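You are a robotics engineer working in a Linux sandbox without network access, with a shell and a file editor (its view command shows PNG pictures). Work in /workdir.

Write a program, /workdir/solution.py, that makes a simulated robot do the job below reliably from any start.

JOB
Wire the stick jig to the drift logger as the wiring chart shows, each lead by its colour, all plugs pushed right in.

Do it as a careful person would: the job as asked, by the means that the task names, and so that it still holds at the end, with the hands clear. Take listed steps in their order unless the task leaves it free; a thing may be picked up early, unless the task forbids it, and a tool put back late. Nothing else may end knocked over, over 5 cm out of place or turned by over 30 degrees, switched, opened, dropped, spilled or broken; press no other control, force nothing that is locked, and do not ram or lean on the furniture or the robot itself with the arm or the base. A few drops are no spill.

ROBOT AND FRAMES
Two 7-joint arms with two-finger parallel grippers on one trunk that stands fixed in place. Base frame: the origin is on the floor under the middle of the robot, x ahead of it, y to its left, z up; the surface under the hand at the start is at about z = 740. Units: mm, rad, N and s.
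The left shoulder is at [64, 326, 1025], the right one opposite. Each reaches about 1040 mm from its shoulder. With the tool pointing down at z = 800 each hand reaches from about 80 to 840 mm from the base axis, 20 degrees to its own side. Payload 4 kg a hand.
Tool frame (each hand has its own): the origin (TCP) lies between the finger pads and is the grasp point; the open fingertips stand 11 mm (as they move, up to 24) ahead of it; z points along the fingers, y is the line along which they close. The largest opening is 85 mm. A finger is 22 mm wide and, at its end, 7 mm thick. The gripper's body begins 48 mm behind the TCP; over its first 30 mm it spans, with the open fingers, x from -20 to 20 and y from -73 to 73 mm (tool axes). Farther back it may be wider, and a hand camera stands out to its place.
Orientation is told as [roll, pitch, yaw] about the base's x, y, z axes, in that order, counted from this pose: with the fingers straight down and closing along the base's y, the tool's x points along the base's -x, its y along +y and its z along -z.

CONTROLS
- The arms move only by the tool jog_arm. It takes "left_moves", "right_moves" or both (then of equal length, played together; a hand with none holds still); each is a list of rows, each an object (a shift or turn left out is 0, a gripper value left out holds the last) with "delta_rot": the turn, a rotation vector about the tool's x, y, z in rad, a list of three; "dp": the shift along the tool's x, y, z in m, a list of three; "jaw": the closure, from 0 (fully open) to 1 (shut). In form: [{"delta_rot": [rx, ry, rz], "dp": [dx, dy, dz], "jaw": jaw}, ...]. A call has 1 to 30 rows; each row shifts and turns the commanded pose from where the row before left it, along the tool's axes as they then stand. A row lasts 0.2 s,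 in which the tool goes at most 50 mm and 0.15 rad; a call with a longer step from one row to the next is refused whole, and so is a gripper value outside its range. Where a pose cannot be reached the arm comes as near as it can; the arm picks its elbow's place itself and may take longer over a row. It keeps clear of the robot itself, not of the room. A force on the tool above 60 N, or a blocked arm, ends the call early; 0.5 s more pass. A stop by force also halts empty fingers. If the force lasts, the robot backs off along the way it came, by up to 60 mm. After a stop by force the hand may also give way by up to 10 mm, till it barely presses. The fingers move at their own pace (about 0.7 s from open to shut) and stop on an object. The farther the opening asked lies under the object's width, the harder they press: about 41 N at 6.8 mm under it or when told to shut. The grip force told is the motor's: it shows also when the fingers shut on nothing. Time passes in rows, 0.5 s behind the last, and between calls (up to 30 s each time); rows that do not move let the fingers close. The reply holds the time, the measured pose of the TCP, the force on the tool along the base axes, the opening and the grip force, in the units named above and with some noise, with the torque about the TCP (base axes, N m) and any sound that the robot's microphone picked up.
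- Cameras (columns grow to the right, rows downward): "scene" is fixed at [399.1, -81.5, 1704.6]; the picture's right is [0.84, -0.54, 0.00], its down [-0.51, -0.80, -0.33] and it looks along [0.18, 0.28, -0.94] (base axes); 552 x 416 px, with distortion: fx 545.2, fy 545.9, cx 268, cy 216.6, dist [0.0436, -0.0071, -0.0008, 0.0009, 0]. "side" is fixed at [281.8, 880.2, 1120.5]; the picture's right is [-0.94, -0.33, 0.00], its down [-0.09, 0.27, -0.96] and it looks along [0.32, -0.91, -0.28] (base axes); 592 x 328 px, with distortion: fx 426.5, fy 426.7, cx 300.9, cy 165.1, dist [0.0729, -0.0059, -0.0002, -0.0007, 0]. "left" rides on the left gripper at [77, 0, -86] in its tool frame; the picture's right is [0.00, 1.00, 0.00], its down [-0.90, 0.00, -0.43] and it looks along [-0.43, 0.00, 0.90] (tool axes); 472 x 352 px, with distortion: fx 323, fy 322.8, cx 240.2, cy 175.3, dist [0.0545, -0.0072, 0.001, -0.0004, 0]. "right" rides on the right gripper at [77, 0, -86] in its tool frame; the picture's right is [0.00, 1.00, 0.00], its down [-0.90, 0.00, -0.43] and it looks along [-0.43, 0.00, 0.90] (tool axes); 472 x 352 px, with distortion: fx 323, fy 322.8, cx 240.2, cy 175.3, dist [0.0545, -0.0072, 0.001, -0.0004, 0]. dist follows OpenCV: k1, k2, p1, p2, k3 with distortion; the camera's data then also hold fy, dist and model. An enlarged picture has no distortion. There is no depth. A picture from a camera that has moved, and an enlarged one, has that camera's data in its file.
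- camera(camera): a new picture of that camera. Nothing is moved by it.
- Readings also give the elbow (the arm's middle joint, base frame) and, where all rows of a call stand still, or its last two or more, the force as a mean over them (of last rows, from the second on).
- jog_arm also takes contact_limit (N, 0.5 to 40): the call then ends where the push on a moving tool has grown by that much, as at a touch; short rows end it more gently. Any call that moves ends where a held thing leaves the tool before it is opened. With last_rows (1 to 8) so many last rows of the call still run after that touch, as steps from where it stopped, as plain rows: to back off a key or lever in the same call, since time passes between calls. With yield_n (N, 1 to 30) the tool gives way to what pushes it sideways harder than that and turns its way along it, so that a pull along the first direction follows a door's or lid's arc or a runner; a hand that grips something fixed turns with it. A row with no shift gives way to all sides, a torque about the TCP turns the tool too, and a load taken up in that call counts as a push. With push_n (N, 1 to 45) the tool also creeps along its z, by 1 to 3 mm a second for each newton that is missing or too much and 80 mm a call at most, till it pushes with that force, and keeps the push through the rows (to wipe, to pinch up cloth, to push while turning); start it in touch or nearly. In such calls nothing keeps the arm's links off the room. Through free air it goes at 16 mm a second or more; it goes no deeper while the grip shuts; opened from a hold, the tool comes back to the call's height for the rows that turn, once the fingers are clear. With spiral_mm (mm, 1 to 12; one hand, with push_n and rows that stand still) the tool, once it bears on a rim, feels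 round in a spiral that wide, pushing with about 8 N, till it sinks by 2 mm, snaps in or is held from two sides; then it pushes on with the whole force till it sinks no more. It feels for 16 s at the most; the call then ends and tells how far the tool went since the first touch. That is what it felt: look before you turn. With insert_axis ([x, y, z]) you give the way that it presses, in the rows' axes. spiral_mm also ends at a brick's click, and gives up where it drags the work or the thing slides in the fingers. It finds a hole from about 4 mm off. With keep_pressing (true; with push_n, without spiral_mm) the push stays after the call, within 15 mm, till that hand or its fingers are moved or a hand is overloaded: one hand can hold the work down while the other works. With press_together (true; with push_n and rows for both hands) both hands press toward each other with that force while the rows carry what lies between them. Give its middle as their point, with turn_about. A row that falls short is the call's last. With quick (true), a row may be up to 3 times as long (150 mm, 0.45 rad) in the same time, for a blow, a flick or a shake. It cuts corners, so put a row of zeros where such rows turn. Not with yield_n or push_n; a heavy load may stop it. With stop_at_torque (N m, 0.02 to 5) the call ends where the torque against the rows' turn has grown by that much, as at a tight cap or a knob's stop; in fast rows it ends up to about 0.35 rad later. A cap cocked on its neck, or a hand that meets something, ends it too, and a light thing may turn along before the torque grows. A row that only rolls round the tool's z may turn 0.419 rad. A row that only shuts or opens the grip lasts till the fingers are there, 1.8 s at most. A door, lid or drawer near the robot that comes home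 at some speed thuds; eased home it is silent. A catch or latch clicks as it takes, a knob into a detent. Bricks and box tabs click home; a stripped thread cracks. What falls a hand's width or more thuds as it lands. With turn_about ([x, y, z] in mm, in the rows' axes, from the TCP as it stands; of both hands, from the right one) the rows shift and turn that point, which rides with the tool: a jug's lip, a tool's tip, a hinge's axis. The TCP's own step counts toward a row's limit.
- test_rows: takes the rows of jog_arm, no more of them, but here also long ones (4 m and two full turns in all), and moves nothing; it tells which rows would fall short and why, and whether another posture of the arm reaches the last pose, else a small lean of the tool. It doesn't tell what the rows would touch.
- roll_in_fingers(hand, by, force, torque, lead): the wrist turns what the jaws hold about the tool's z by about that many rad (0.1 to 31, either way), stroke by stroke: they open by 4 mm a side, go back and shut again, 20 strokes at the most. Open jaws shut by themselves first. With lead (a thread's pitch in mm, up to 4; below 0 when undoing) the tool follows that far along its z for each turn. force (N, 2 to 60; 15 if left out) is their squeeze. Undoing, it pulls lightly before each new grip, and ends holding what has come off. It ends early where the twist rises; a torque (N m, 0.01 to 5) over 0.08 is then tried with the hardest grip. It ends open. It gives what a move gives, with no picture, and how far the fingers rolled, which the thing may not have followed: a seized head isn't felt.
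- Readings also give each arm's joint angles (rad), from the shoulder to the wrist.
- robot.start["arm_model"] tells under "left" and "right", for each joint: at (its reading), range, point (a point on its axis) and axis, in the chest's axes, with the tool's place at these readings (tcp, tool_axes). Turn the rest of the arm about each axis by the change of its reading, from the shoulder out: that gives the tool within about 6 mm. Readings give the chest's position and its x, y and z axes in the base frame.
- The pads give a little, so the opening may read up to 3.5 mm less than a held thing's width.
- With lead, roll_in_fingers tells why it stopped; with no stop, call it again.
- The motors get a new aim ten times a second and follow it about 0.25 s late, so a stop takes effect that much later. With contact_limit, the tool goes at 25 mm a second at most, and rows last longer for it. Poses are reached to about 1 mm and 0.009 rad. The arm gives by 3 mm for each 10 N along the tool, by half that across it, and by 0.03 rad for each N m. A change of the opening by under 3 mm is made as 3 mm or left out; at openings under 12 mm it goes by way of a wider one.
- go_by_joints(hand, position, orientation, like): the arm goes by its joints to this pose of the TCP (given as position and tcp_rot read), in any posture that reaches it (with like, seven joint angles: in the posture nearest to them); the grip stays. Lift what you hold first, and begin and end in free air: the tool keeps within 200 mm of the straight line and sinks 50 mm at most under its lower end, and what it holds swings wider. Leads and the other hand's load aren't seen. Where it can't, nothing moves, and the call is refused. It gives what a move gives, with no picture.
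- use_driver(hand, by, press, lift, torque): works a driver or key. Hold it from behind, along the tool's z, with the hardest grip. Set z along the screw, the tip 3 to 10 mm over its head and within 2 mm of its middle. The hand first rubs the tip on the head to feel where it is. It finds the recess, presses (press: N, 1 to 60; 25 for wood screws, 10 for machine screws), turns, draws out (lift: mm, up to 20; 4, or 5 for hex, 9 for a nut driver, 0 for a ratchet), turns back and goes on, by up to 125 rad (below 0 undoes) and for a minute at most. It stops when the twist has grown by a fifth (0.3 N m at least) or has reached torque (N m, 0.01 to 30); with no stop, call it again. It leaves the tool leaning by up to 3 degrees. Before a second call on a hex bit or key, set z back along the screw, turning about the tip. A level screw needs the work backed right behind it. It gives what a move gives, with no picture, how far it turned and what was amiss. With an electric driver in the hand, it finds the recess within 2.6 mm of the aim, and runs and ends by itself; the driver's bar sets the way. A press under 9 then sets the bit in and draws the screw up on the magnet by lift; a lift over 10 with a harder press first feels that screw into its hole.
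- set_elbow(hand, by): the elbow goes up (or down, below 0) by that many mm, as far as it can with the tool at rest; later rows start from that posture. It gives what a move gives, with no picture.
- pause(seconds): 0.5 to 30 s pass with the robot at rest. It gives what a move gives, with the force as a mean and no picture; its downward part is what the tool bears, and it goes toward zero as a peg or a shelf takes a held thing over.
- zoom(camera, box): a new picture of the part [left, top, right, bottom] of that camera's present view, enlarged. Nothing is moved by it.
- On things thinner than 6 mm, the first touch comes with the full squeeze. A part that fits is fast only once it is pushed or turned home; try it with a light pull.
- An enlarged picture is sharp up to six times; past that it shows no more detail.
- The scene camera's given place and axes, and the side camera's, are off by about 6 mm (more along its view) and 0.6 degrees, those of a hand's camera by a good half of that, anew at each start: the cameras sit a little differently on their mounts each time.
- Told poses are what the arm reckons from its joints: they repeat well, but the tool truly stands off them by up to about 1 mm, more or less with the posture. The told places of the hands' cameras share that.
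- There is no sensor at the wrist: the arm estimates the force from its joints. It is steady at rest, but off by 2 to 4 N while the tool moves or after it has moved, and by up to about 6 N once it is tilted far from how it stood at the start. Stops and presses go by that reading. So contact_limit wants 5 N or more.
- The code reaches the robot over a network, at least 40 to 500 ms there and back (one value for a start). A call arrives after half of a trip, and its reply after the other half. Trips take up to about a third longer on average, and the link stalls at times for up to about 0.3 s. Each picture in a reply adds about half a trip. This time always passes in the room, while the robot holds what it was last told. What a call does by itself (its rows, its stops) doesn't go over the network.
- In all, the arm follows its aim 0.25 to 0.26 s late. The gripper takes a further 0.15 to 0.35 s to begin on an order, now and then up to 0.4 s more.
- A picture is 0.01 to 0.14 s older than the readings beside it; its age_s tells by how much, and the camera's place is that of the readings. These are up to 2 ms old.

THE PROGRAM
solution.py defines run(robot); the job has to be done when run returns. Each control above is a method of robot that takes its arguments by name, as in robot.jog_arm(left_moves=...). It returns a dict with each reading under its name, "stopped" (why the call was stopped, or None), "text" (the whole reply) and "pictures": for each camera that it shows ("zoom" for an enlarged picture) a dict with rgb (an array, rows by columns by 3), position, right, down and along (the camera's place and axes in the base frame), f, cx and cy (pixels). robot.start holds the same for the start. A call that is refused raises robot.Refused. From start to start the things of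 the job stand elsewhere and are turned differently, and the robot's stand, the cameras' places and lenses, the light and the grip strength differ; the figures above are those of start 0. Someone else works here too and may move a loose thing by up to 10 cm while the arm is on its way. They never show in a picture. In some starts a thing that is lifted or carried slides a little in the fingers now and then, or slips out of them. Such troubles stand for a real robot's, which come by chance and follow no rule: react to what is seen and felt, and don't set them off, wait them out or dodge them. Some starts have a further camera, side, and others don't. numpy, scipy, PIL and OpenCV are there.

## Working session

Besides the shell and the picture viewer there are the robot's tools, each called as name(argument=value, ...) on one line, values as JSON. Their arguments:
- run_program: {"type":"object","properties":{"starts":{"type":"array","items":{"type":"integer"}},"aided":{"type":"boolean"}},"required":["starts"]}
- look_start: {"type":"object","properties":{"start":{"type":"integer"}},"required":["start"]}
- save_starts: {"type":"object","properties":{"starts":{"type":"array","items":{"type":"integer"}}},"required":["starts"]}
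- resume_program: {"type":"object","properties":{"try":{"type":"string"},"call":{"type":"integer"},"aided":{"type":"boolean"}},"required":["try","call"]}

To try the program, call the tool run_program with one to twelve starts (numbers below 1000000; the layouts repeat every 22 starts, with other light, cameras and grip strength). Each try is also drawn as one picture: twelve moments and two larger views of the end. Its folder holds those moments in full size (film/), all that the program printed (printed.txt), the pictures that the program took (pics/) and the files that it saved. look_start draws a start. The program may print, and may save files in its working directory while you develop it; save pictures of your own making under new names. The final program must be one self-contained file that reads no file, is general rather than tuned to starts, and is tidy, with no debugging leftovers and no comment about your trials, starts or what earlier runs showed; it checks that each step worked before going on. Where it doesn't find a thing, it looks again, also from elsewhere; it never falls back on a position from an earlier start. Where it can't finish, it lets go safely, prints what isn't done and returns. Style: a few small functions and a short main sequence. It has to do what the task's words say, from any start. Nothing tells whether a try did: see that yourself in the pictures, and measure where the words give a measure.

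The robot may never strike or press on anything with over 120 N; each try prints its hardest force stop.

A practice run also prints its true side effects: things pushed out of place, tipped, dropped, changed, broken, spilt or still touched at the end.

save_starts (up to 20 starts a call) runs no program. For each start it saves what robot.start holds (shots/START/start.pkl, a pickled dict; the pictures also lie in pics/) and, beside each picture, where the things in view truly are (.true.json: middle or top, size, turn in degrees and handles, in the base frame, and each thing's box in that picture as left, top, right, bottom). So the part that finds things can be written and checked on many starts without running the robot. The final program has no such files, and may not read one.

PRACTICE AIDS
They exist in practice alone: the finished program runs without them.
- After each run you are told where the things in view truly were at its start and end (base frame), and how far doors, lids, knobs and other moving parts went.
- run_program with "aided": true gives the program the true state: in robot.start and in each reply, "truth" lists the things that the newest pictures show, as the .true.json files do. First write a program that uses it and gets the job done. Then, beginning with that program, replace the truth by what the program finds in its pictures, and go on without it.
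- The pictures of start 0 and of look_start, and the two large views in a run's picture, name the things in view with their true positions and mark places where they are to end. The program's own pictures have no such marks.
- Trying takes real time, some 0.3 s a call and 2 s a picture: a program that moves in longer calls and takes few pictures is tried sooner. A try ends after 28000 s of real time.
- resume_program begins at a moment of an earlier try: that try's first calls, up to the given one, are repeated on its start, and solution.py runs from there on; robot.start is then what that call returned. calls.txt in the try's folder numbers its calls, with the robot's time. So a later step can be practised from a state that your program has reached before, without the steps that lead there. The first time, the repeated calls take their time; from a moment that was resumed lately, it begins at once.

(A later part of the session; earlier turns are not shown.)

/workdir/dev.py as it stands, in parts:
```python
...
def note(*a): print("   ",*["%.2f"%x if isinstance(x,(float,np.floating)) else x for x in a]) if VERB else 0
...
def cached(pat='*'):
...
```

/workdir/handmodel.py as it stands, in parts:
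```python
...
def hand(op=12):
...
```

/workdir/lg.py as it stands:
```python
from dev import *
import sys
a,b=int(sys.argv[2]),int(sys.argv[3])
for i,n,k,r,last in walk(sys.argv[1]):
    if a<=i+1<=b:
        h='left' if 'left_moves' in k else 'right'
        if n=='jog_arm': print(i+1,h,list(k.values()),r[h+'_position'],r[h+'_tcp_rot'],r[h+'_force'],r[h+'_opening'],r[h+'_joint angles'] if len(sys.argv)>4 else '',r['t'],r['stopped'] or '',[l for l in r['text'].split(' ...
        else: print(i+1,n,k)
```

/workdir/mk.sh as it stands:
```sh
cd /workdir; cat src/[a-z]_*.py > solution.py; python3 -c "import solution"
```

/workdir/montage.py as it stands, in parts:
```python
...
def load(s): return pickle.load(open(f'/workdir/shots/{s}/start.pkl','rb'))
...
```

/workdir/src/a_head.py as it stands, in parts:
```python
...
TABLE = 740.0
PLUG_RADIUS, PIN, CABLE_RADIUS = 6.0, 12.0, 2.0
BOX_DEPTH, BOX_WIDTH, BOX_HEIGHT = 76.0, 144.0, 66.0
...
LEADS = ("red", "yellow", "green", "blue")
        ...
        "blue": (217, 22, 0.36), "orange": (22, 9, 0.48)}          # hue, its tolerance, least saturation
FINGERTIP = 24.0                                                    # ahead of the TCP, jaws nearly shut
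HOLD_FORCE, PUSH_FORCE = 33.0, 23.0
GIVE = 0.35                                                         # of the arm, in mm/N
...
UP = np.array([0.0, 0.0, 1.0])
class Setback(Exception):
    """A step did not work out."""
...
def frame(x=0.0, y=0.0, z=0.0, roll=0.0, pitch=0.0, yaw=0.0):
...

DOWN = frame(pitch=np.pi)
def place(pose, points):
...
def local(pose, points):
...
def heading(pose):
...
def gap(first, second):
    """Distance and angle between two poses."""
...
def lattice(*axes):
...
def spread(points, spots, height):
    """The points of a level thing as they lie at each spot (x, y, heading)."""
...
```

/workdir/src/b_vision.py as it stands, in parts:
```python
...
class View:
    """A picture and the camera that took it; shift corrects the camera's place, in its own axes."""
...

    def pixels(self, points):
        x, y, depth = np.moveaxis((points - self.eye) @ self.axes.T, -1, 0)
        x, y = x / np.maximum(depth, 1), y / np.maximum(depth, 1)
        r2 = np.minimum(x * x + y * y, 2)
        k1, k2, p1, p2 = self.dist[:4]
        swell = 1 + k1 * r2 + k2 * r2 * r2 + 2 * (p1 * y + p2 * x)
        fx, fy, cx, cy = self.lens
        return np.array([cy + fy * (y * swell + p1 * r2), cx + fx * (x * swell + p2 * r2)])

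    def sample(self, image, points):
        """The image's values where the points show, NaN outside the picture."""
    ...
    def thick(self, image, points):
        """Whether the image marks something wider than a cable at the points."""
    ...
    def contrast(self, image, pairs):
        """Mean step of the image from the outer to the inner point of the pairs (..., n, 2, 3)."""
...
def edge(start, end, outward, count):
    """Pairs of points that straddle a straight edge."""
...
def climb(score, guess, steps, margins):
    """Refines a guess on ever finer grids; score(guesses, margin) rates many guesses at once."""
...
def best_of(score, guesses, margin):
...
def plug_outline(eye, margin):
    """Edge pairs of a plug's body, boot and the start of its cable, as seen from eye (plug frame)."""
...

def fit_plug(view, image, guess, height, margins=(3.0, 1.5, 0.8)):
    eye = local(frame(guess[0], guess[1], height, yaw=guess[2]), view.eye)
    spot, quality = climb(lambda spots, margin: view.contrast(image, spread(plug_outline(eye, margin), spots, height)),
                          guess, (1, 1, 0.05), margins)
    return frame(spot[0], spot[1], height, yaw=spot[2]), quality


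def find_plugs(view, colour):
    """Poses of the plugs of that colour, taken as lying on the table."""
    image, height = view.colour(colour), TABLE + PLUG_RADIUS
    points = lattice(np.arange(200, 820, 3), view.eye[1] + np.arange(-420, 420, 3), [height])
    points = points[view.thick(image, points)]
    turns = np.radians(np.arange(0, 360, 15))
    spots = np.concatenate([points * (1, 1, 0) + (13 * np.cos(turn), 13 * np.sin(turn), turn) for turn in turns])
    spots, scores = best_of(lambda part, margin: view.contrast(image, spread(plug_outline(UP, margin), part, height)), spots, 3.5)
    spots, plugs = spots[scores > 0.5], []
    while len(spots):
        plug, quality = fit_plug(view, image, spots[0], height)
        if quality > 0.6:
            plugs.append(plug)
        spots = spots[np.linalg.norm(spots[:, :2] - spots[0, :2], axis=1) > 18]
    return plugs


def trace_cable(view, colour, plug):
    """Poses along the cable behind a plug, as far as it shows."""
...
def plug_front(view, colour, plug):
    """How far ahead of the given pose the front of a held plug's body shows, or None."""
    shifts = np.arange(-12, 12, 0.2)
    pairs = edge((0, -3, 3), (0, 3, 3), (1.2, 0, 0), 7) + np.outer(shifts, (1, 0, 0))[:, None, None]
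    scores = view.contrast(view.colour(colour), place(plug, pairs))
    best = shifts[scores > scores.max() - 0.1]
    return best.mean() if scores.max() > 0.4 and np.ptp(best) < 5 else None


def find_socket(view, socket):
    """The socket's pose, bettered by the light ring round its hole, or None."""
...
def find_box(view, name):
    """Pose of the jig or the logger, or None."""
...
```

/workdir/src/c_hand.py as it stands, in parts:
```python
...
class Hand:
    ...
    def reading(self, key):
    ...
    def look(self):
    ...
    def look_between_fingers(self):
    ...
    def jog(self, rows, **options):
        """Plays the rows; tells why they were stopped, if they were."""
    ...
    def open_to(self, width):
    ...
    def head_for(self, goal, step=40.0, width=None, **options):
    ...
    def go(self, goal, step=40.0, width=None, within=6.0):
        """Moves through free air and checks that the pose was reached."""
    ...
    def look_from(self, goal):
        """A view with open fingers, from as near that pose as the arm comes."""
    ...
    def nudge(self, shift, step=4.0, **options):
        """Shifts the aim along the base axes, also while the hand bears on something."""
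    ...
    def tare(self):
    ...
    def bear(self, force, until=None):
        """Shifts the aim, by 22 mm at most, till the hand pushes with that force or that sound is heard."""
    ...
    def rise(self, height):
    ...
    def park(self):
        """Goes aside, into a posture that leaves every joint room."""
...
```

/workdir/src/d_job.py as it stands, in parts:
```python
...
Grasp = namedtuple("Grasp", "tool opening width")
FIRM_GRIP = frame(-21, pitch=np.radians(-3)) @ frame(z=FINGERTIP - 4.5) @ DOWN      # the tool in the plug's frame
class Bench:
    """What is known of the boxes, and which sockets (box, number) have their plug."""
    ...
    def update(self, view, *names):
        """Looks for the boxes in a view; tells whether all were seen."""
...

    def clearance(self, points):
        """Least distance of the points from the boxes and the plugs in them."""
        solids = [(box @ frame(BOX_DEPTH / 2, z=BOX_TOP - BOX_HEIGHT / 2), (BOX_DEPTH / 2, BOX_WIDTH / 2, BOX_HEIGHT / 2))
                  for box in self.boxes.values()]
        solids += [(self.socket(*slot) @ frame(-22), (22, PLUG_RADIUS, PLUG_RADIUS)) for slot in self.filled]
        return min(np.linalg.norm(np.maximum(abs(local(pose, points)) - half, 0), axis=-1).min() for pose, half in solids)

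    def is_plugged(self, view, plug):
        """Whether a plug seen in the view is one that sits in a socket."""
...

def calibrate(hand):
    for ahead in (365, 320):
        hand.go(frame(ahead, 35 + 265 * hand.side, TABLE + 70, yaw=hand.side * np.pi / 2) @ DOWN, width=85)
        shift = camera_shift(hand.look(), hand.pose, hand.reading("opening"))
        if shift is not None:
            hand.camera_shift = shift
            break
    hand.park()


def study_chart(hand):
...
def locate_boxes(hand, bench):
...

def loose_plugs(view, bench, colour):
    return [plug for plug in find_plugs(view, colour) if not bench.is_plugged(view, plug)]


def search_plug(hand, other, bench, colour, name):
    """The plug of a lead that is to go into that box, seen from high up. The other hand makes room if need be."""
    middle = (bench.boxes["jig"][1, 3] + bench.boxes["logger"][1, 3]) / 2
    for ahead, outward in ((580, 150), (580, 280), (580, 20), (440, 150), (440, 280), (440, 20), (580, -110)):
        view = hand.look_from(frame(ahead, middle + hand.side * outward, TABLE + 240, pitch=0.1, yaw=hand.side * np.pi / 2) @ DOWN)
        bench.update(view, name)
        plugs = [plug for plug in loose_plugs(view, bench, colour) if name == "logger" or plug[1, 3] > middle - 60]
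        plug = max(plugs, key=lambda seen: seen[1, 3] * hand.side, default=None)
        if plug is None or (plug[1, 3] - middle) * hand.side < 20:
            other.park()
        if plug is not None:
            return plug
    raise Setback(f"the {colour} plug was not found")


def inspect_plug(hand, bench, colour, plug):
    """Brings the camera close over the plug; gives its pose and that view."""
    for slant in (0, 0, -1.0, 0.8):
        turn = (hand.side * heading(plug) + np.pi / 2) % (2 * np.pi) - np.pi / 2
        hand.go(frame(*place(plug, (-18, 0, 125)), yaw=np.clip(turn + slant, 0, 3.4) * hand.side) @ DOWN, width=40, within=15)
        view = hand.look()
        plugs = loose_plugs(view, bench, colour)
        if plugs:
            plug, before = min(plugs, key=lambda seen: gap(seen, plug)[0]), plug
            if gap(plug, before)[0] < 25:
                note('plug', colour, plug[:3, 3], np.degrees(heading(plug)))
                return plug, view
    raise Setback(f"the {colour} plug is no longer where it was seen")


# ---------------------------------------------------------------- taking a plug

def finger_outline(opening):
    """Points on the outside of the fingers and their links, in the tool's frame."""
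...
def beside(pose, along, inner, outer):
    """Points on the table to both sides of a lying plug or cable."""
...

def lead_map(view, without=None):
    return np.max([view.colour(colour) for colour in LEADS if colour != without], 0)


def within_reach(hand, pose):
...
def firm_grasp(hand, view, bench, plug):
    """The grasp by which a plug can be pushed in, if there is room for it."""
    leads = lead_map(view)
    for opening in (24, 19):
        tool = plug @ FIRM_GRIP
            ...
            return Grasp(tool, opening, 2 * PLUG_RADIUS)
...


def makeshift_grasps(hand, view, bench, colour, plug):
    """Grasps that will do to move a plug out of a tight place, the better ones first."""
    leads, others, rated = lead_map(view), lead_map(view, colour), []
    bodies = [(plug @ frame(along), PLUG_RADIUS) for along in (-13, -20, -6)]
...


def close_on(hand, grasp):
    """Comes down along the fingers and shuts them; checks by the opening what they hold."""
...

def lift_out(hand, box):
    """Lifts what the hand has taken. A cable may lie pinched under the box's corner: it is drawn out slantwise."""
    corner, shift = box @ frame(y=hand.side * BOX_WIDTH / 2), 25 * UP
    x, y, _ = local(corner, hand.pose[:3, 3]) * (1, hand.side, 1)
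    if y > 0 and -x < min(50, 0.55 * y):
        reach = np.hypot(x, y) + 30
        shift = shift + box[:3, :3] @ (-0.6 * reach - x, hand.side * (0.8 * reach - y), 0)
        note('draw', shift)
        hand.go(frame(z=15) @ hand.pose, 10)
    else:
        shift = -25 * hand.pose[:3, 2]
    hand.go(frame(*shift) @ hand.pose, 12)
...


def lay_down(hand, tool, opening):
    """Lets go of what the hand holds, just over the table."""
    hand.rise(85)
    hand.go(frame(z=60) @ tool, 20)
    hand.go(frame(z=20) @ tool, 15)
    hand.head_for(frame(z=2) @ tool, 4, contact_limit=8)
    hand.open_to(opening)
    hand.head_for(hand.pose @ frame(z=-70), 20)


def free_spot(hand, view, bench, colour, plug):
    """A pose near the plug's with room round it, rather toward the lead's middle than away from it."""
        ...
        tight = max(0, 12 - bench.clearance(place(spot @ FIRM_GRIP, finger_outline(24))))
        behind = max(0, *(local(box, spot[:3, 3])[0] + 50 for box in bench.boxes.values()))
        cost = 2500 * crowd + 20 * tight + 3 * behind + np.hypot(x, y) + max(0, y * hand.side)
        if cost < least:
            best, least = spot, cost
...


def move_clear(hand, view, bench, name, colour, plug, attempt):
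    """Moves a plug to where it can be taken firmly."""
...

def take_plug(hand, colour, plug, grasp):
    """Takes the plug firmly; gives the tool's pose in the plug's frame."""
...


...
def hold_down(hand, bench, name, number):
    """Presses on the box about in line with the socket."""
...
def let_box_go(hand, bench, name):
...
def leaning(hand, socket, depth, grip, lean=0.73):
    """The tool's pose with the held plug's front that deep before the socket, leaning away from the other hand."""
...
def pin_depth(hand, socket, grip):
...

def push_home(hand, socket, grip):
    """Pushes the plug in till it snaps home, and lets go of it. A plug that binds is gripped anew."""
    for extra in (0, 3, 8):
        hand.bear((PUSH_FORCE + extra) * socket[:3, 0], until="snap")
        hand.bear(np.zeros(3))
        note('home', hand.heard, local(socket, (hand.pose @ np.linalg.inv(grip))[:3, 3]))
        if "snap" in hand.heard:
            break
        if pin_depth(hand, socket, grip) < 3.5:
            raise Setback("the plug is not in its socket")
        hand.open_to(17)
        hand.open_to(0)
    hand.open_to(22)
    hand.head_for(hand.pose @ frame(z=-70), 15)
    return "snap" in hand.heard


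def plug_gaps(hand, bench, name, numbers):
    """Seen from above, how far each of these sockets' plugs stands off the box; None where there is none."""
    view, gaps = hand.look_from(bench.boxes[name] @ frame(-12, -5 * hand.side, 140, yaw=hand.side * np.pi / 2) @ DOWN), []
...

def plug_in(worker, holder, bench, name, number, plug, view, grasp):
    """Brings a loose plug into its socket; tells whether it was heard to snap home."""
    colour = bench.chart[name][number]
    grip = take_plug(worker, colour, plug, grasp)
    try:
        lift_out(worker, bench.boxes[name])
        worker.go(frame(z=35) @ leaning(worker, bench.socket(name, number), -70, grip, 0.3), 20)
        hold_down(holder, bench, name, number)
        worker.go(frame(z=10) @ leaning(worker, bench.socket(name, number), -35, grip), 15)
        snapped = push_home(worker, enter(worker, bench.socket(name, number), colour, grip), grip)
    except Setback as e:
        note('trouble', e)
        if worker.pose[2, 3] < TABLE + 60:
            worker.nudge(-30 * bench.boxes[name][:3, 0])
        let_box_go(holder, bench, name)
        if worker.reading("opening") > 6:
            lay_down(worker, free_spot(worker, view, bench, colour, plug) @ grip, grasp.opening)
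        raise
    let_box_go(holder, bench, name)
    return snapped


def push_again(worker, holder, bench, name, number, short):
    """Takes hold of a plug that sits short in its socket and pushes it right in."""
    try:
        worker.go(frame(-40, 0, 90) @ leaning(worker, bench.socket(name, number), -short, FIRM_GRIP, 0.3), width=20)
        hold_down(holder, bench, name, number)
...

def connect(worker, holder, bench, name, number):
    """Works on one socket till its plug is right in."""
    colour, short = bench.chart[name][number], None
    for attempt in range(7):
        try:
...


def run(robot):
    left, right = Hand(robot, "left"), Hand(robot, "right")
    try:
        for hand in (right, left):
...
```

```bash
cd /workdir && cp -r src tmp/src_017 && python3 - <<'E'
import re
def sub(f,a,b):
    s=open(f).read(); assert s.count(a)==1,(f,a,s.count(a)); open(f,'w').write(s.replace(a,b))
def func(f,name,new):
    s=open(f).read(); m=re.search(r'^def %s\(.*?(?=\n\n\n|\Z)'%name,s,re.S|re.M); assert m,name
    open(f,'w').write(s[:m.start()]+new.strip('\n')+s[m.end():] if new else s[:m.start()]+s[m.end()+3:])
V,J='src/b_vision.py','src/d_job.py'
sub(V,'''    def pixels(self, points):''','''    def leads(self, without=None):
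        return np.max([self.colour(colour) for colour in LEADS if colour != without], 0)

    def pixels(self, points):''')
func(V,'find_plugs','''
def find_plugs(view, colour):
    """What looks like a plug of that colour on the table, as (quality, pose). Other leads may hide a part of it."""
    image, others, height = view.colour(colour), view.leads(colour), TABLE + PLUG_RADIUS
    points = lattice(np.arange(200, 820, 3), view.eye[1] + np.arange(-420, 420, 3), [height])
    points = points[view.thick(image, points)]
    turns = np.radians(np.arange(0, 360, 15))
    spots = np.concatenate([points * (1, 1, 0) + (13 * np.cos(turn), 13 * np.sin(turn), turn) for turn in turns])
    spots, scores = best_of(lambda part, margin: view.contrast(image, spread(plug_outline(UP, margin), part, height)), spots, 3.5)
    spots, plugs = spots[scores > max(0.4, scores.max(initial=0) - 0.4)], []
    while len(spots):
        plug = fit_plug(view, image, spots[0], height)[0]
        pairs = place(plug, plug_outline(local(plug, view.eye), 1.6))
        hidden = np.nan_to_num(view.sample(others, pairs[:, 0])).mean()
        plugs.append((view.contrast(image, pairs) + 0.6 * min(hidden, 0.25), plug))
        spots = spots[np.linalg.norm(spots[:, :2] - spots[0, :2], axis=1) > 18]
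    return plugs
''')
sub(V,'edge((0, -3, 3), (0, 3, 3), (1.2, 0, 0), 7)','edge((0, -2.5, 5.5), (0, 2.5, 5.5), (1.2, 0, 0), 7)')
func(J,'lead_map','')
s=open(J).read().replace('lead_map(view, colour)','view.leads(colour)').replace('lead_map(view)','view.leads()'); open(J,'w').write(s)
sub(J,'''    def clearance(self, points):''','''    def overstretch(self, colour, plug):
        """By how much the plug lies too far from the lead's socket in the jig for the cable to be slack."""
        anchor = self.socket("jig", self.chart["jig"].index(colour))
        return max(0, np.linalg.norm(place(anchor, (-37, 0, 0)) - place(plug, (-37, 0, 0))) - SLACK_SPAN)

    def clearance(self, points):''')
sub('src/a_head.py','PLUG_RADIUS, PIN, CABLE_RADIUS = 6.0, 12.0, 2.0','PLUG_RADIUS, PLUG_BODY, PIN, CABLE_RADIUS, SLACK_SPAN = 6.0, 26.0, 12.0, 2.0, 290.0')
sub('src/a_head.py','FINGERTIP = 24.0 ','CLEAR, LIKELY = 0.78, 0.58                                          # quality of a plug\'s sighting\nFINGERTIP = 24.0 ')
func(J,'loose_plugs','''
def loose_plugs(view, bench, colour):
    """Sightings (quality, pose) of the lead's loose plugs, the best first."""
    return sorted(((quality, plug) for quality, plug in find_plugs(view, colour) if quality > LIKELY
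                   and not bench.is_plugged(view, plug) and bench.overstretch(colour, plug) < 80), key=lambda seen: -seen[0])
''')
func(J,'search_plug','''
def search_plug(hand, other, bench, colour, name):
    """The plug of a lead that is to go into that box, seen from high up. The other hand makes room if need be."""
    middle, seen = (bench.boxes["jig"][1, 3] + bench.boxes["logger"][1, 3]) / 2, []
    for ahead, outward in ((580, 150), (580, 280), (580, 20), (440, 150), (440, 280), (440, 20), (580, -110)):
        view = hand.look_from(frame(ahead, middle + hand.side * outward, TABLE + 240, pitch=0.1, yaw=hand.side * np.pi / 2) @ DOWN)
        bench.update(view, name)
        seen += [(quality, plug) for quality, plug in loose_plugs(view, bench, colour) if name == "logger" or plug[1, 3] > middle - 60]
        plug = max((plug for quality, plug in seen if quality > CLEAR), key=lambda pose: pose[1, 3] * hand.side, default=None)
        if plug is None or (plug[1, 3] - middle) * hand.side < 20:
            other.park()
        if plug is not None:
            return plug
    if not seen:
        raise Setback(f"the {colour} plug was not found")
    return max(seen, key=lambda sighting: sighting[0])[1]
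''')
func(J,'inspect_plug','''
def inspect_plug(hand, bench, colour, plug):
    """Brings the camera close over the plug; gives its pose and that view."""
    for slant in (0, 0, -1.0, 0.8):
        turn = (hand.side * heading(plug) + np.pi / 2) % (2 * np.pi) - np.pi / 2
        hand.go(frame(*place(plug, (-18, 0, 125)), yaw=np.clip(turn + slant, 0, 3.4) * hand.side) @ DOWN, width=40, within=15)
        view = hand.look()
        seen = loose_plugs(view, bench, colour)
        note('seen', [round(q, 2) for q, _ in seen])
        near = [pose for _, pose in seen if gap(pose, plug)[0] < 30]
        if near:
            note('plug', colour, near[0][:3, 3], np.degrees(heading(near[0])))
            return near[0], view
        plug = next((pose for quality, pose in seen if quality > CLEAR), plug)
    raise Setback(f"the {colour} plug is no longer where it was seen")
''')
func(J,'makeshift_grasps','''
def pinch(hand, pose, width, reach, roll=0.0, pitch=0.0):
    """A grasp across the pose's x axis, with the fingertips that far past it."""
    pose = pose if within_reach(hand, pose) else pose @ frame(yaw=np.pi)
    return Grasp(pose @ frame(roll=roll, pitch=pitch) @ frame(z=FINGERTIP - reach) @ DOWN, width + 9, width)


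def makeshift_grasps(hand, view, bench, colour, plug):
    """Grasps that will do to move a plug out of a tight place, the better ones first."""
    leads, others, rated = view.leads(), view.leads(colour), []
    bodies = [(plug @ frame(along), PLUG_RADIUS) for along in (-13, -20, -6)]
    cables = [(pose, CABLE_RADIUS) for pose in trace_cable(view, colour, plug)[1:]]
    styles = [(body, lean, 0.0) for lean in np.radians([0, 8, -8, 14, -14, 20, -20]) for body in bodies]
    styles += [(cable, 0.0, 0.0) for cable in cables] + [(body, 0.0, 4.0) for body in bodies]
    for (pose, radius), lean, lift in styles:
        reach = (radius - 0.4 - lift - (radius + 7) * abs(np.sin(lean))) / np.cos(lean)
        ground = beside(pose, (-12, 12.1), radius + 3.5, radius + 12.5)
        taken = view.thick(others, ground) if lift else view.sample(leads, ground) > 0.5
        rated.append((taken.sum(), pinch(hand, pose, 2 * radius, reach, roll=lean)))
    grasps = [grasp for _, grasp in sorted(rated, key=lambda entry: entry[0])]
    endwise = plug @ frame(-PLUG_BODY / 2, yaw=-hand.side * np.pi / 2)
    grasps += [pinch(hand, endwise @ frame(shift), PLUG_BODY, -3.5, pitch=lean) for lean in (0, 0.14, -0.14) for shift in (0, 6, -6)]
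    return [grasp for grasp in grasps if bench.clearance(place(grasp.tool, finger_outline(grasp.opening))) > 3]
''')
func(J,'lift_out','''
def lift_out(hand, box):
    """Lifts what the hand has taken a little. A cable may lie pinched under the box's corner: it is drawn out slantwise."""
    x, y, _ = local(box @ frame(y=hand.side * BOX_WIDTH / 2), hand.pose[:3, 3]) * (1, hand.side, 1)
    hand.go(hand.pose @ frame(z=-16), 10)
    if y > 0 and -x < min(50, 0.55 * y):
        reach = np.hypot(x, y) + 30
        shift = box[:3, :3] @ (-0.6 * reach - x, hand.side * (0.8 * reach - y), 10)
        note('draw', shift)
        hand.go(frame(*shift) @ hand.pose, 12)
''')
func(J,'lay_down','''
def lay_down(hand, tool, opening):
    """Lets go of what the hand holds, just over the table."""
    hand.go(frame(z=16) @ tool, 12)
    hand.head_for(frame(z=2) @ tool, 4, contact_limit=8)
    hand.open_to(opening)
    hand.head_for(hand.pose @ frame(z=-70), 20)
''')
sub(J,'''        behind = max(0, *(local(box, spot[:3, 3])[0] + 50 for box in bench.boxes.values()))
        cost = 2500 * crowd + 20 * tight + 3 * behind + np.hypot(x, y) + max(0, y * hand.side)
''','''        tight += max(0, 20 - bench.clearance((spot[:3, 3] + plug[:3, 3]) / 2 + 28 * UP))
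        behind = max(0, *(local(box, spot[:3, 3])[0] + 50 for box in bench.boxes.values()))
        cost = 2500 * crowd + 20 * tight + 3 * behind + 8 * bench.overstretch(colour, spot) + np.hypot(x, y) + max(0, y * hand.side)
''')
func(J,'take_plug','')
func(J,'enter','''
def seated_grip(hand, view, colour):
    """The tool's pose in the frame of the plug that it holds, as the view shows it."""
    slid = plug_front(view, colour, hand.pose @ np.linalg.inv(FIRM_GRIP))
    note('slid', slid, hand.reading("opening"))
    if hand.reading("opening") < 9 or abs(slid or 0) > 5:
        raise Setback(f"the {colour} plug slid in the fingers")
    return frame(-(slid or 0)) @ FIRM_GRIP


def enter(hand, socket, colour):
    """Lines the pin up with the socket's ring and leads it in; gives the socket's pose and the grip as seen."""
    hand.go(leaning(hand, socket, -PIN - 8, FIRM_GRIP), 10, within=1.5)
    view = hand.look_between_fingers()
    grip, seen = seated_grip(hand, view, colour), find_socket(view, socket)
    socket = socket if seen is None else seen
    hand.go(leaning(hand, socket, -PIN - 5, grip), 4, within=1.2)
    hand.tare()
    note('before', local(socket, (hand.pose @ np.linalg.inv(grip))[:3, 3]))
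    hand.nudge(13 * socket[:3, 0], 1.5, contact_limit=9)
    note('depth', pin_depth(hand, socket, grip), hand.reading('force') - hand.idle_force)
    if pin_depth(hand, socket, grip) < 3.5:
        hand.jog([{}] * 3, push_n=10, spiral_mm=4, insert_axis=(socket[:3, 0] @ hand.pose[:3, :3]).tolist())
        note('spiral', pin_depth(hand, socket, grip), local(socket, (hand.pose @ np.linalg.inv(grip))[:3, 3]), hand.reply['text'][-300:])
    if pin_depth(hand, socket, grip) < 3.5:
        raise Setback(f"the {colour} plug missed its socket")
    return socket, grip
''')
func(J,'push_home','''
def push_home(hand, socket, grip):
    """Pushes the plug in till it snaps home, and lets go of it. A plug that binds is gripped anew, a little farther back."""
    for extra in (0, 3, 8):
        hand.bear((PUSH_FORCE + extra) * socket[:3, 0], until="snap")
        hand.bear(np.zeros(3))
        note('home', hand.heard, local(socket, (hand.pose @ np.linalg.inv(grip))[:3, 3]))
        if "snap" in hand.heard:
            break
        if pin_depth(hand, socket, grip) < 3.5:
            raise Setback("the plug is not in its socket")
        hand.open_to(17)
        hand.nudge(-2 * socket[:3, 0])
        hand.open_to(0)
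        grip = frame(-2) @ grip
    hand.open_to(22)
    hand.head_for(hand.pose @ frame(z=-70), 15)
    return "snap" in hand.heard
''')
func(J,'plug_in','''
def plug_in(worker, holder, bench, name, number, plug, view, grasp):
    """Brings a loose plug into its socket; tells whether it was heard to snap home."""
    colour = bench.chart[name][number]
    close_on(worker, grasp)
    try:
        lift_out(worker, bench.boxes[name])
        worker.go(frame(z=TABLE + 85 - worker.pose[2, 3]) @ worker.pose, 15)
        worker.go(frame(z=35) @ leaning(worker, bench.socket(name, number), -70, FIRM_GRIP, 0.3), 20)
        hold_down(holder, bench, name, number)
        worker.go(frame(z=10) @ leaning(worker, bench.socket(name, number), -35, FIRM_GRIP), 15)
        snapped = push_home(worker, *enter(worker, bench.socket(name, number), colour))
    except Setback as e:
        note('trouble', e)
        if worker.pose[2, 3] < TABLE + 60:
            worker.nudge(-30 * bench.boxes[name][:3, 0])
        let_box_go(holder, bench, name)
        if worker.reading("opening") > 6:
            tool = free_spot(worker, view, bench, colour, plug) @ FIRM_GRIP
            worker.rise(85)
            worker.go(frame(z=60) @ tool, 20)
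            lay_down(worker, tool, grasp.opening)
        raise
    let_box_go(holder, bench, name)
    return snapped
''')
sub(J,'''    colour, short = bench.chart[name][number], None
    for attempt in range(7):''','''    colour, short = bench.chart[name][number], bench.loose.pop((name, number), None)
    for attempt in range(12):''')
E
python3 - <<'E'
import re
J='/workdir/src/d_job.py'
s=open(J).read()
i=s.index('def connect(')
s=s[:i]+'''def connect(worker, holder, bench, name, number, short=None):
    """Works on one socket till its plug is right in; short is the gap of a plug that already sits in it."""
    colour, trouble = bench.chart[name][number], "it does not go home"
    for attempt in range(12):
        try:
            if short is not None:
                gap_before, short = short, None
                snapped = push_again(worker, holder, bench, name, number, gap_before)
            else:
                plug, view = inspect_plug(worker, bench, colour, search_plug(worker, holder, bench, colour, name))
                grasp = firm_grasp(worker, view, bench, plug)
                if grasp is None:
                    move_clear(worker, view, bench, name, colour, plug, attempt)
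                    continue
                snapped = plug_in(worker, holder, bench, name, number, plug, view, grasp)
            short, = plug_gaps(worker, bench, name, [number])
        except Setback as setback:
            note('SETBACK', setback)
            trouble = setback
            worker.open_to(max(22, worker.reading("opening")))
            worker.rise(170)
            continue
        if short is not None and short < (4.5 if snapped else 2):
            bench.filled.add((name, number))
            return
    raise Setback(f"the {colour} plug is not right in the {name}: {trouble}")
'''+s[s.index('\n\ndef run(robot):'):]
open(J,'w').write(s)
E
sed -n '/^def connect/,$p' src/d_job.py | tail -22
```

```text
    raise Setback(f"the {colour} plug is not right in the {name}: {trouble}")


def run(robot):
    left, right = Hand(robot, "left"), Hand(robot, "right")
    try:
        for hand in (right, left):
            hand.park()
            calibrate(hand)
        bench = Bench(study_chart(left))
        locate_boxes(left, bench)
        left.park()
        for name, worker, holder in (("jig", left, right), ("logger", right, left)):
            for number in range(4)[::-worker.side]:
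                connect(worker, holder, bench, name, number)
            holder.park()
            worker.park()
        print("All four leads are wired as the chart shows.")
    except Setback as setback:
        print(f"Not done: {setback}.")
    for hand in (left, right):
        hand.park()
```

```bash
cd /workdir && cat > t22.py <<'E'
from dev import *
chart={'jig':['yellow','blue','green','red'],'logger':['blue','red','yellow','green']}
R=[]
for run,i,n,h,p,sh,T,tool,op in cached('017*'):
    if n!='camera' or not T or abs(tool[2,3]-914)>4 or op<80: continue
    v=View(p,sh); name='jig' if h=='left' else 'logger'; box=find_box(v,name)
    if box is None: print('nobox',run,i); continue
    for k,c in enumerate(chart[name]):
        s=box@frame(y=(1.5-k)*31)
        plug,q=fit_plug(v,v.colour(c),np.array([*s[:2,3],heading(s)]),s[2,3],(5.,3.,1.5,.8))
        q2=v.contrast(v.colour(c),place(plug,plug_outline(local(plug,v.eye),1.6)))
        x,y,_=local(s,plug[:3,3]); full=any(t['name']==c+' plug' and np.linalg.norm(local(s,t['centre'])-(-10,0,0))<8 for t in T)
        R.append((name,k,full,q,q2,-x,y))
for name in chart:
  for k in range(4):
    for full in(1,0):
        A=np.array([r[3:] for r in R if r[:3]==(name,k,full)])
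        if len(A): print(name,k,full,len(A),A.min(0),A.max(0))
E
python3 t22.py
```

```text
jig 0 1 8 [ 0.74  0.94 -0.73 -0.48] [0.79 0.98 0.21 1.86]
jig 0 0 26 [ 0.  0. -0. -0.] [0. 0. 0. 0.]
jig 1 1 16 [ 0.56  0.83  0.17 -0.43] [0.88 1.   1.29 1.93]
jig 1 0 18 [ 0.    0.   -5.54 -6.4 ] [ 0.24  0.25 10.37  3.45]
jig 2 1 25 [ 0.76  0.94  0.22 -1.48] [0.9  1.   1.36 1.75]
jig 2 0 9 [ 0.  0. -0. -0.] [0. 0. 0. 0.]
jig 3 1 34 [ 0.82  0.97 -0.71 -0.7 ] [0.94 1.   0.44 1.78]
logger 0 1 23 [ 0.68  0.91  0.12 -0.58] [0.94 1.   1.49 0.19]
logger 1 1 17 [ 0.72  0.94 -0.09 -0.53] [0.95 1.   0.64 0.23]
logger 1 0 6 [ 0.  0. -0. -0.] [0. 0. 0. 0.]
logger 2 1 11 [ 0.65  0.92 -0.39 -1.65] [0.88 1.   0.69 0.11]
logger 2 0 12 [ 0.  0. -0. -0.] [0. 0. 0. 0.]
logger 3 1 5 [ 0.63  0.94 -0.38 -0.51] [ 0.84  0.96 -0.02  0.58]
logger 3 0 18 [ 0.   -0.   -0.08 -0.02] [0. 0. 0. 0.]
```

```bash
cd /workdir && cat > ed.py <<'E'
import re
A,V,H,J=['/workdir/src/'+f for f in('a_head.py','b_vision.py','c_hand.py','d_job.py')]
def sub(f,a,b):
    s=open(f).read(); assert s.count(a)==1,(f,a,s.count(a)); open(f,'w').write(s.replace(a,b))
def func(f,name,new):
    s=open(f).read(); m=re.search(r'^def %s\(.*?(?=\n\n\n|\n?\Z)'%name,s,re.S|re.M); assert m,name
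    open(f,'w').write(s[:m.start()]+new.strip('\n')+s[m.end():] if new else s[:m.start()]+s[m.end()+3:])
E
python3 - <<'E'
from ed import *
func(V,'fit_plug','''
def fit_plug(view, image, guess, height, margins=(3.0, 1.5, 0.8)):
    """The pose near the guess at which a level plug matches the image best, and its outline there."""
    eye = local(frame(guess[0], guess[1], height, yaw=guess[2]), view.eye)
    spot, _ = climb(lambda spots, margin: view.contrast(image, spread(plug_outline(eye, margin), spots, height)),
                    guess, (1, 1, 0.05), margins)
    plug = frame(spot[0], spot[1], height, yaw=spot[2])
    return plug, place(plug, plug_outline(eye, 1.6))
''')
sub(V,'''        plug = fit_plug(view, image, spots[0], height)[0]
        pairs = place(plug, plug_outline(local(plug, view.eye), 1.6))
''','''        plug, pairs = fit_plug(view, image, spots[0], height)
''')
func(J,'plug_gaps','''
def plug_gaps(hand, bench, name):
    """Seen from above, how far the plug in each socket stands off the box; None where the right one is lacking."""
    for _ in range(2):
        box, gaps = bench.boxes[name], []
        view = hand.look_from(box @ frame(-12, -5 * hand.side, 140, yaw=hand.side * np.pi / 2) @ DOWN)
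        if not bench.update(view, name):
            locate_boxes(hand, bench)
        if gap(box, bench.boxes[name])[0] < 20:
            break
    for number, colour in enumerate(bench.chart[name]):
        socket, image = bench.socket(name, number), view.colour(colour)
        plug, pairs = fit_plug(view, image, np.array([*socket[:2, 3], heading(socket)]), socket[2, 3], (5.0, 3.0, 1.5, 0.8))
        x, y, _ = local(socket, plug[:3, 3])
        if view.contrast(image, pairs) > 0.3: note('gap', name, number, -x, y, view.contrast(image, pairs), np.degrees(gap(plug, socket)[1]))
        gaps.append(-x if view.contrast(image, pairs) > 0.55 and abs(y) < 5 and -x < PIN - 2 else None)
    return gaps
''')
func(J,'connect','''
def connect(worker, holder, bench, name, number, short):
    """Works on one socket till its plug is right in; short is the gap of a plug that already sits in it."""
    colour, trouble = bench.chart[name][number], "it does not go home"
    for attempt in range(12):
        snapped = False
        try:
            if short is None:
                plug, view = inspect_plug(worker, bench, colour, search_plug(worker, holder, bench, colour, name))
                grasp = firm_grasp(worker, view, bench, plug)
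                if grasp is None:
                    move_clear(worker, view, bench, name, colour, plug, attempt)
                    continue
                snapped = plug_in(worker, holder, bench, name, number, plug, view, grasp)
            else:
                snapped = push_again(worker, holder, bench, name, number, short)
        except Setback as setback:
            note('SETBACK', setback)
            trouble = setback
            worker.open_to(max(22, worker.reading("opening")))
            worker.rise(170)
        short = plug_gaps(worker, bench, name)[number]
        if short is not None and short < (SEATED if snapped else SEATED / 2):
            bench.filled.add((name, number))
            return
    raise Setback(f"the {colour} plug is not right in the {name} ({trouble})")


def wire_box(worker, holder, bench, name):
    """Fills the sockets that lack their plug, from the holder's side on; tells whether there were none."""
    gaps = plug_gaps(worker, bench, name)
    lacking = [number for number in range(4)[::-worker.side] if gaps[number] is None or gaps[number] > SEATED]
    bench.filled -= {(name, number) for number in lacking}
    for number in lacking:
        connect(worker, holder, bench, name, number, gaps[number])
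    holder.park()
    worker.park()
    return not lacking
''')
func(J,'run','''
def run(robot):
    left, right = Hand(robot, "left"), Hand(robot, "right")
    try:
        for hand in (right, left):
            calibrate(hand)
        bench = Bench(study_chart(left))
        locate_boxes(left, bench)
        for _ in range(4):
            if all([wire_box(left, right, bench, "jig"), wire_box(right, left, bench, "logger")]):
                break
        else:
            raise Setback("the plugs do not stay in their sockets")
        print("All four leads are wired as the chart shows.")
    except (Setback, robot.Refused) as setback:
        print(f"Not done: {setback}.")
    for hand in (left, right):
        hand.park()
''')
sub(J,'''def calibrate(hand):
''','''def calibrate(hand):
    hand.park()
''')
sub(A,'HOLD_FORCE, PUSH_FORCE','SEATED = 4.0                                                        # largest gap that a plug at home may seem to leave\nHOLD_FORCE, PUSH_FORCE')
E
sh mk.sh; grep -n "def locate_boxes" -A10 src/d_job.py
```

```text
60:def locate_boxes(hand, bench):
61-    missing = {"jig", "logger"}
62-    for ahead, across in itertools.product((540, 460), (70, 180, -40)):
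63-        view = hand.look_from(frame(ahead, across, TABLE + 280, pitch=-0.3) @ DOWN)
64-        missing = {name for name in missing if not bench.update(view, name)}
65-        if not missing:
66-            return
67-    raise Setback(f"the {missing.pop()} was not found")
68-
69-
70-def loose_plugs(view, bench, colour):
```

```bash
cd /workdir && python3 - <<'E'
from ed import *
sub(J,'''    bench.filled -= {(name, number) for number in lacking}
''','''    bench.filled = (bench.filled | {(name, number) for number in range(4)}) - {(name, number) for number in lacking}
''')
sub(J,'''        locate_boxes(left, bench)
        for _ in''','''        locate_boxes(left, bench)
        left.park()
        for _ in''')
E
sh mk.sh; python3 - <<'E'
from dev import *
import time
chart={'jig':['yellow','blue','green','red'],'logger':['blue','red','yellow','green']}
class H: side=1
E={(e[0],e[1]):e for e in cached('017_start[45]*')}
e=E['017_start48',109]; v=View(e[4],e[5]); b=Bench(chart); b.boxes={'jig':frame(700.5,119,773.8),'logger':frame(700,-60,773.8)}; b.filled={('jig',2),('jig',3)}
t=time.time(); S=loose_plugs(v,b,'blue'); print([(q,p[:3,3]) for q,p in S],time.time()-t)
G=makeshift_grasps(H,v,b,'blue',S[0][1]); print(len(G)); 
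for g in G: print(g.tool[:3,3],g.tool[:3,2],g.opening)
t=time.time();print(free_spot(H,v,b,'blue',S[0][1])[:3,3],time.time()-t)
for c in(171,173,175,177):
    e=E['017_start59',c]; v=View(e[4],e[5]); b.boxes={'jig':frame(700,230,773.8),'logger':frame(700,52,773.8)}; b.filled={('jig',k) for k in range(4)}
    for col in LEADS: t=time.time(); print(c,col,[(round(q,2),p[:2,3].round()) for q,p in loose_plugs(v,b,col)],round(time.time()-t,2))
E
```

```text
[(np.float32(0.9624275), array([684.41, 187.6 , 746.  ]))] 0.057224273681640625
6
[683.25 174.65 773.5 ] [ 0. -0. -1.] 35.0
[677.27 175.18 773.5 ] [ 0. -0. -1.] 35.0
[681.09 174.84 773.23] [-0.14  0.01 -0.99] 35.0
[679.43 174.99 773.23] [ 0.14 -0.01 -0.99] 35.0
[685.4  174.45 773.23] [ 0.14 -0.01 -0.99] 35.0
[673.45 175.52 773.23] [ 0.14 -0.01 -0.99] 35.0
[630.41 187.6  746.  ] 0.32589149475097656
171 red [(np.float32(0.92), array([694., -76.]))] 0.04
171 yellow [(np.float32(0.89), array([520., -55.]))] 0.04
171 green [(np.float32(0.9), array([ 495., -110.]))] 0.18
171 blue [(np.float32(0.73), array([628., -45.]))] 0.07
173 red [(np.float32(0.96), array([693., -76.]))] 0.2
173 yellow [(np.float32(0.69), array([521., -54.]))] 0.04
173 green [(np.float32(0.95), array([ 495., -109.]))] 0.18
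173 blue [(np.float32(0.62), array([628., -45.]))] 0.08
175 red [(np.float32(0.83), array([694., -77.])), (np.float32(0.61), array([617., -26.])), (np.float32(0.6), array([683., -69.])), (np.float32(0.59), array([687., 175.]))] 0.09
175 yellow [(np.float32(0.78), array([520., -57.])), (np.float32(0.66), array([520., -47.]))] 0.04
175 green [(np.float32(0.89), array([ 494., -111.])), (np.float32(0.74), array([682., 208.]))] 0.08
175 blue [(np.float32(0.62), array([629., -45.]))] 0.04
177 red [(np.float32(0.61), array([685., -71.]))] 0.04
177 yellow [(np.float32(0.93), array([520., -55.]))] 0.04
177 green [(np.float32(0.95), array([ 495., -109.])), (np.float32(0.62), array([496., -98.]))] 0.07
177 blue [(np.float32(0.86), array([628., -45.]))] 0.04
```

resume_program(try="017_start48", call=111, aided=true)

```text
start 48: the program ran to its end; ended at 451 s after 167 calls; force stops 0; side effects: none; picture: runs/018_start48/film.png
truly, at the start (base frame, mm): yellow lead middle [532.0, 5.0, 742.0]; yellow plug middle [535.0, 195.0, 746.0], turned 179.0 degrees; yellow plug middle [531.0, -184.0, 746.0], turned 179.0 degrees; blue lead middle [689.0, -18.0, 742.0]; blue plug middle [670.0, 171.0, 746.0], turned -174.0 degrees; blue plug middle [710.0, -206.0, 746.0], turned -174.0 degrees; green lead middle [486.0, 29.0, 742.0]; green plug middle [487.0, 218.0, 746.0], turned -180.0 degrees; green plug middle [487.0, -161.0, 746.0], turned -180.0 degrees; red lead middle [587.0, -6.0, 742.0]; red plug middle [579.0, 183.0, 746.0], turned -177.0 degrees; red plug middle [598.0, -195.0, 746.0], turned -177.0 degrees; lock ring middle [542.0, -321.0, 773.0], turned -90.0 degrees; button pad middle [517.0, 327.0, 755.0], turned -90.0 degrees; new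 stick middle [655.0, -293.0, 762.0], turned -90.0 degrees; direction pad middle [517.0, 381.0, 754.0], turned -90.0 degrees
truly, at the end (base frame, mm): yellow lead middle [532.0, 5.0, 742.0]; yellow plug middle [534.0, 195.0, 746.0], turned 179.0 degrees; yellow plug middle [530.0, -184.0, 746.0], turned 179.0 degrees; blue lead middle [694.0, -12.0, 743.0]; blue plug middle [690.0, 178.0, 746.0], turned -178.0 degrees; blue plug middle [711.0, -200.0, 746.0], turned -172.0 degrees; green lead middle [550.0, 0.0, 751.0]; green plug middle [692.0, 97.0, 774.0], turned 91.0 degrees; green plug middle [482.0, -167.0, 746.0], turned 177.0 degrees; red lead middle [582.0, -39.0, 751.0]; red plug middle [693.0, 66.0, 774.0], turned 91.0 degrees; red plug middle [596.0, -210.0, 746.0], turned -159.0 degrees; lock ring middle [542.0, -321.0, 773.0], turned -90.0 degrees; direction pad middle [517.0, 381.0, 754.0], turned -90.0 degrees; button pad middle [517.0, 327.0, 755.0], turned -90.0 degrees; handheld middle [530.0, -405.0, 760.0], turned -90.0 degrees
Not done: the blue plug is not right in the jig (the fingers shut to 0.0 mm).
167 calls;  30 fingers shut to 0.0 mm;  42 fingers shut to 0.0 mm;  53 something is in way of fingers;  65 fingers shut to 0.0 mm;  77 fingers shut to 0.0 mm;  89 fingers shut to 0.0 mm; 101 fingers shut to 0.0 mm; 113 fingers shut to 0.0 mm; 125 fingers shut to 0.0 mm;
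```

```bash
cd /workdir && grep -v "jig \|park" runs/018_start48/notes.txt | head -40 | cut -c1-140; python3 lg.py 018_start48 26 30 | cut -c1-130; python3 - <<'E'
import pickle
d=pickle.load(open('/workdir/shots/0/start.pkl','rb')) if 0 else None
import json,glob
f=glob.glob('/workdir/shots/4/pics/*scene*.true.json')[0]
for t in json.load(open(f)) if isinstance(json.load(open(f)),list) else json.load(open(f)).get('things',[]):
    if 'plug' in t['name']: print(t); break
E
```

```text
  4 shift [2.9 2.1 3.7] 0.57
 11 shift [-1.4  1.4  2.3] 0.72
 18 logger 0.75 [701.3 -47.2   0.3]
 26 seen [np.float32(0.97)]
 26 plug blue [683.8 187.7 746. ] 85.04
 26 relocate blue [-54.   0.] [-13.   0.  28.]
 29 down [ 0.5 -0.6  0.4]
 30 SETBACK the fingers shut to 0.0 mm
 38 seen [np.float32(1.0)]
 38 plug blue [686.8 184.4 746. ] 74.88
 38 relocate blue [-54.   0.] [-13.  10.  27.]
 41 down [-0.4 -0.3 -0.8]
 42 SETBACK the fingers shut to 0.0 mm
 50 seen [np.float32(1.0)]
 50 plug blue [686.8 187.8 746. ] 83.17
 50 relocate blue [-58.   0.] [-13.   2.  27.]
 53 stopped left stopped in row 8 (left hand): the force on the tool changed by as much as was asked; the commanded pose now lies on the row
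 53 down [ 0.3  0.2 -3.9]
 53 SETBACK something is in the way of the fingers
 61 seen [np.float32(1.0)]
 61 plug blue [686.7 188.  746. ] 83.28
 61 relocate blue [-58.   0.] [-13.   4.  27.]
 64 down [-1.2  0.1 -0.2]
 65 SETBACK the fingers shut to 0.0 mm
 73 seen [np.float32(0.97)]
 73 plug blue [684.9 186.9 746. ] 83.49
 73 relocate blue [-54.   0.] [-13.  -2.  27.]
 76 down [-0.3  0.8  0.2]
 77 SETBACK the fingers shut to 0.0 mm
 85 seen [np.float32(0.99)]
 85 plug blue [683.7 188.8 746. ] 92.79
 85 relocate blue [-54. -10.] [-13.  10.  27.]
 88 down [-0.6  0.3 -0.4]
 89 SETBACK the fingers shut to 0.0 mm
 97 seen [np.float32(0.98)]
 97 plug blue [684.1 189.4 746. ] 92.80
 97 relocate blue [-58.   0.] [-13.   6.  28.]
100 down [-0.6  0.8 -0.6]
101 SETBACK the fingers shut to 0.0 mm
109 seen [np.float32(0.98)]
26 camera {'camera': 'left'}
27 left [12] [683.0, 174.4, 848.4] [0.002, -0.009, -0.093] [0.3, -1.2, 1.0] 34.7  209.0  ["left joints allow a turn about the tool
28 left [3] [682.9, 175.6, 803.6] [-0.002, 0.0, -0.089] [1.8, -0.8, 0.8] 34.7  210.3  ["left joints allow a turn about the tool's 
29 left [8, 8] [682.1, 174.2, 773.1] [-0.004, 0.0, -0.08] [0.3, 0.2, 0.7] 34.7  212.6  ["left joints allow a turn about the tool's
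30 left [1] [682.8, 173.8, 775.5] [-0.004, -0.002, -0.08] [-0.4, 0.3, 3.1] 0.0  213.8  ["left joints allow a turn about the tool's
{'name': 'yellow plug', 'centre': [535.0, 195.0, 746.0], 'size': [12.0, 12.0, 49.0], 'yaw': 179.0, 'tilt': 90, 'foot_top_z': [739.0, 753.0], 'box': [234, 344, 246, 370]}
```

```bash
cd /workdir && cat > tmp/x2.py <<'E'

def run(robot):
    h = Hand(robot, "left"); h.camera_shift = np.array([-1.4, 1.4, 2.3])
    bench = Bench({'jig':['yellow','blue','green','red'],'logger':['blue','red','yellow','green']})
    bench.boxes = {'jig': frame(700.5,119,773.8), 'logger': frame(701,-47,773.8)}; bench.filled = {('jig',2),('jig',3)}
    plug = frame(684,187,746,yaw=1.48)
    for force, shift in ((4, 0), (8, 0), (8, 0)):
        plug, view = inspect_plug(h, bench, 'blue', plug)
        print('plug', plug[:3,3].round(1), round(np.degrees(heading(plug))))
        tool = frame(*place(plug, (-13, 0, 6 + 24))) @ frame(pitch=-0.1) @ DOWN
        h.go(frame(z=60) @ tool, width=0); h.go(frame(z=3) @ tool, 15, within=2); h.tare()
        h.jog([{}] * 3, push_n=force); print(h.reading('position'), h.reading('force'))
        h.nudge(np.array([-40., 0, 0]), 4, push_n=force); print(h.reading('position'), h.reading('force'))
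        h.nudge(40 * UP, 20)
    plug, view = inspect_plug(h, bench, 'blue', plug)
    print('plug', plug[:3,3].round(1), round(np.degrees(heading(plug))))
def note(*a): pass
E
cat src/[a-y]_*.py tmp/x2.py > solution.py
```

```text
(no output)
```

resume_program(try="017_start48", call=111, aided=true)

```text
start 48: the program ran to its end; ended at 207 s after 23 calls; force stops 0; side effects: none; picture: runs/019_start48/film.png
truly, at the start (base frame, mm): yellow lead middle [532.0, 5.0, 742.0]; yellow plug middle [535.0, 195.0, 746.0], turned 179.0 degrees; yellow plug middle [531.0, -184.0, 746.0], turned 179.0 degrees; blue lead middle [689.0, -18.0, 742.0]; blue plug middle [670.0, 171.0, 746.0], turned -174.0 degrees; blue plug middle [710.0, -206.0, 746.0], turned -174.0 degrees; green lead middle [486.0, 29.0, 742.0]; green plug middle [487.0, 218.0, 746.0], turned -180.0 degrees; green plug middle [487.0, -161.0, 746.0], turned -180.0 degrees; red lead middle [587.0, -6.0, 742.0]; red plug middle [579.0, 183.0, 746.0], turned -177.0 degrees; red plug middle [598.0, -195.0, 746.0], turned -177.0 degrees; lock ring middle [542.0, -321.0, 773.0], turned -90.0 degrees; button pad middle [517.0, 327.0, 755.0], turned -90.0 degrees; new stick middle [655.0, -293.0, 762.0], turned -90.0 degrees; direction pad middle [517.0, 381.0, 754.0], turned -90.0 degrees
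truly, at the end (base frame, mm): yellow lead middle [532.0, 5.0, 742.0]; yellow plug middle [534.0, 195.0, 746.0], turned 179.0 degrees; yellow plug middle [530.0, -184.0, 746.0], turned 179.0 degrees; blue lead middle [687.0, -13.0, 743.0]; blue plug middle [675.0, 177.0, 746.0], turned 180.0 degrees; blue plug middle [710.0, -201.0, 746.0], turned -172.0 degrees; green lead middle [550.0, 1.0, 752.0]; green plug middle [689.0, 102.0, 774.0], turned 91.0 degrees; green plug middle [482.0, -167.0, 746.0], turned 177.0 degrees; red lead middle [582.0, -37.0, 751.0]; red plug middle [689.0, 72.0, 774.0], turned 90.0 degrees; red plug middle [596.0, -210.0, 746.0], turned -159.0 degrees; stick jig middle [738.0, 118.0, 785.0], turned -90.0 degrees; red thumb cap middle [703.0, 328.0, 751.0], turned -90.0 degrees; plug-in stick module middle [639.0, 327.0, 756.0], turned -90.0 degrees; keys tray middle [611.0, 354.0, 744.0], turned -90.0 degrees
plug [683.7 187.8 746. ] 85
[682.5 174.7 775.5] [-0.1  0.7  1.2]
[643.2 175.3 771. ] [ 1.5 -1.1 -1. ]
plug [679.8 187.5 746. ] 86
[680.  174.9 775.7] [-0.9 -0.2  5.8]
[640.1 174.6 768.4] [ 1.3 -1.4 -0.3]
plug [677.7 188.2 746. ] 88
[680.  175.8 775.7] [-0.3  1.2  7.3]
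[639.5 175.1 767.7] [ 0.1 -0.3  1.1]
plug [674.5 188.1 746. ] 90
```

```bash
cd /workdir && cat > tmp/x2.py <<'E'

def run(robot):
    h = Hand(robot, "left"); h.camera_shift = np.array([-1.4, 1.4, 2.3])
    bench = Bench({'jig':['yellow','blue','green','red'],'logger':['blue','red','yellow','green']})
    bench.boxes = {'jig': frame(700.5,119,773.8), 'logger': frame(701,-47,773.8)}; bench.filled = {('jig',2),('jig',3)}
    plug = frame(684,187,746,yaw=1.48)
    for lean in (-31, -35, -28):
        plug, view = inspect_plug(h, bench, 'blue', plug)
        print('plug', plug[:3,3].round(1), round(np.degrees(heading(plug))))
        if plug[0,3] < 660: break
        lean = np.radians(lean); reach = (5.6 - 13 * abs(np.sin(lean))) / np.cos(lean)
        g = pinch(h, plug @ frame(-10), 12, reach, roll=lean)._replace(opening=18)
        print(bench.clearance(place(g.tool, finger_outline(18))), g.tool[:3,3])
        try:
            close_on(h, g)
            print(h.reading('position'), h.reading('force'), h.reading('opening'))
            h.go(h.pose @ frame(z=-10), 10); h.go(frame(-45) @ h.pose, 10); print(h.reading('opening'))
            h.nudge(-6*UP); h.open_to(22)
        except Setback as e: print(e, h.reading('position'))
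        h.open_to(22); h.head_for(h.pose @ frame(z=-70), 20)
    plug, view = inspect_plug(h, bench, 'blue', plug)
    print('plug', plug[:3,3].round(1), round(np.degrees(heading(plug))))
def note(*a): pass
E
cat src/[a-y]_*.py tmp/x2.py > solution.py
```

```text
(no output)
```

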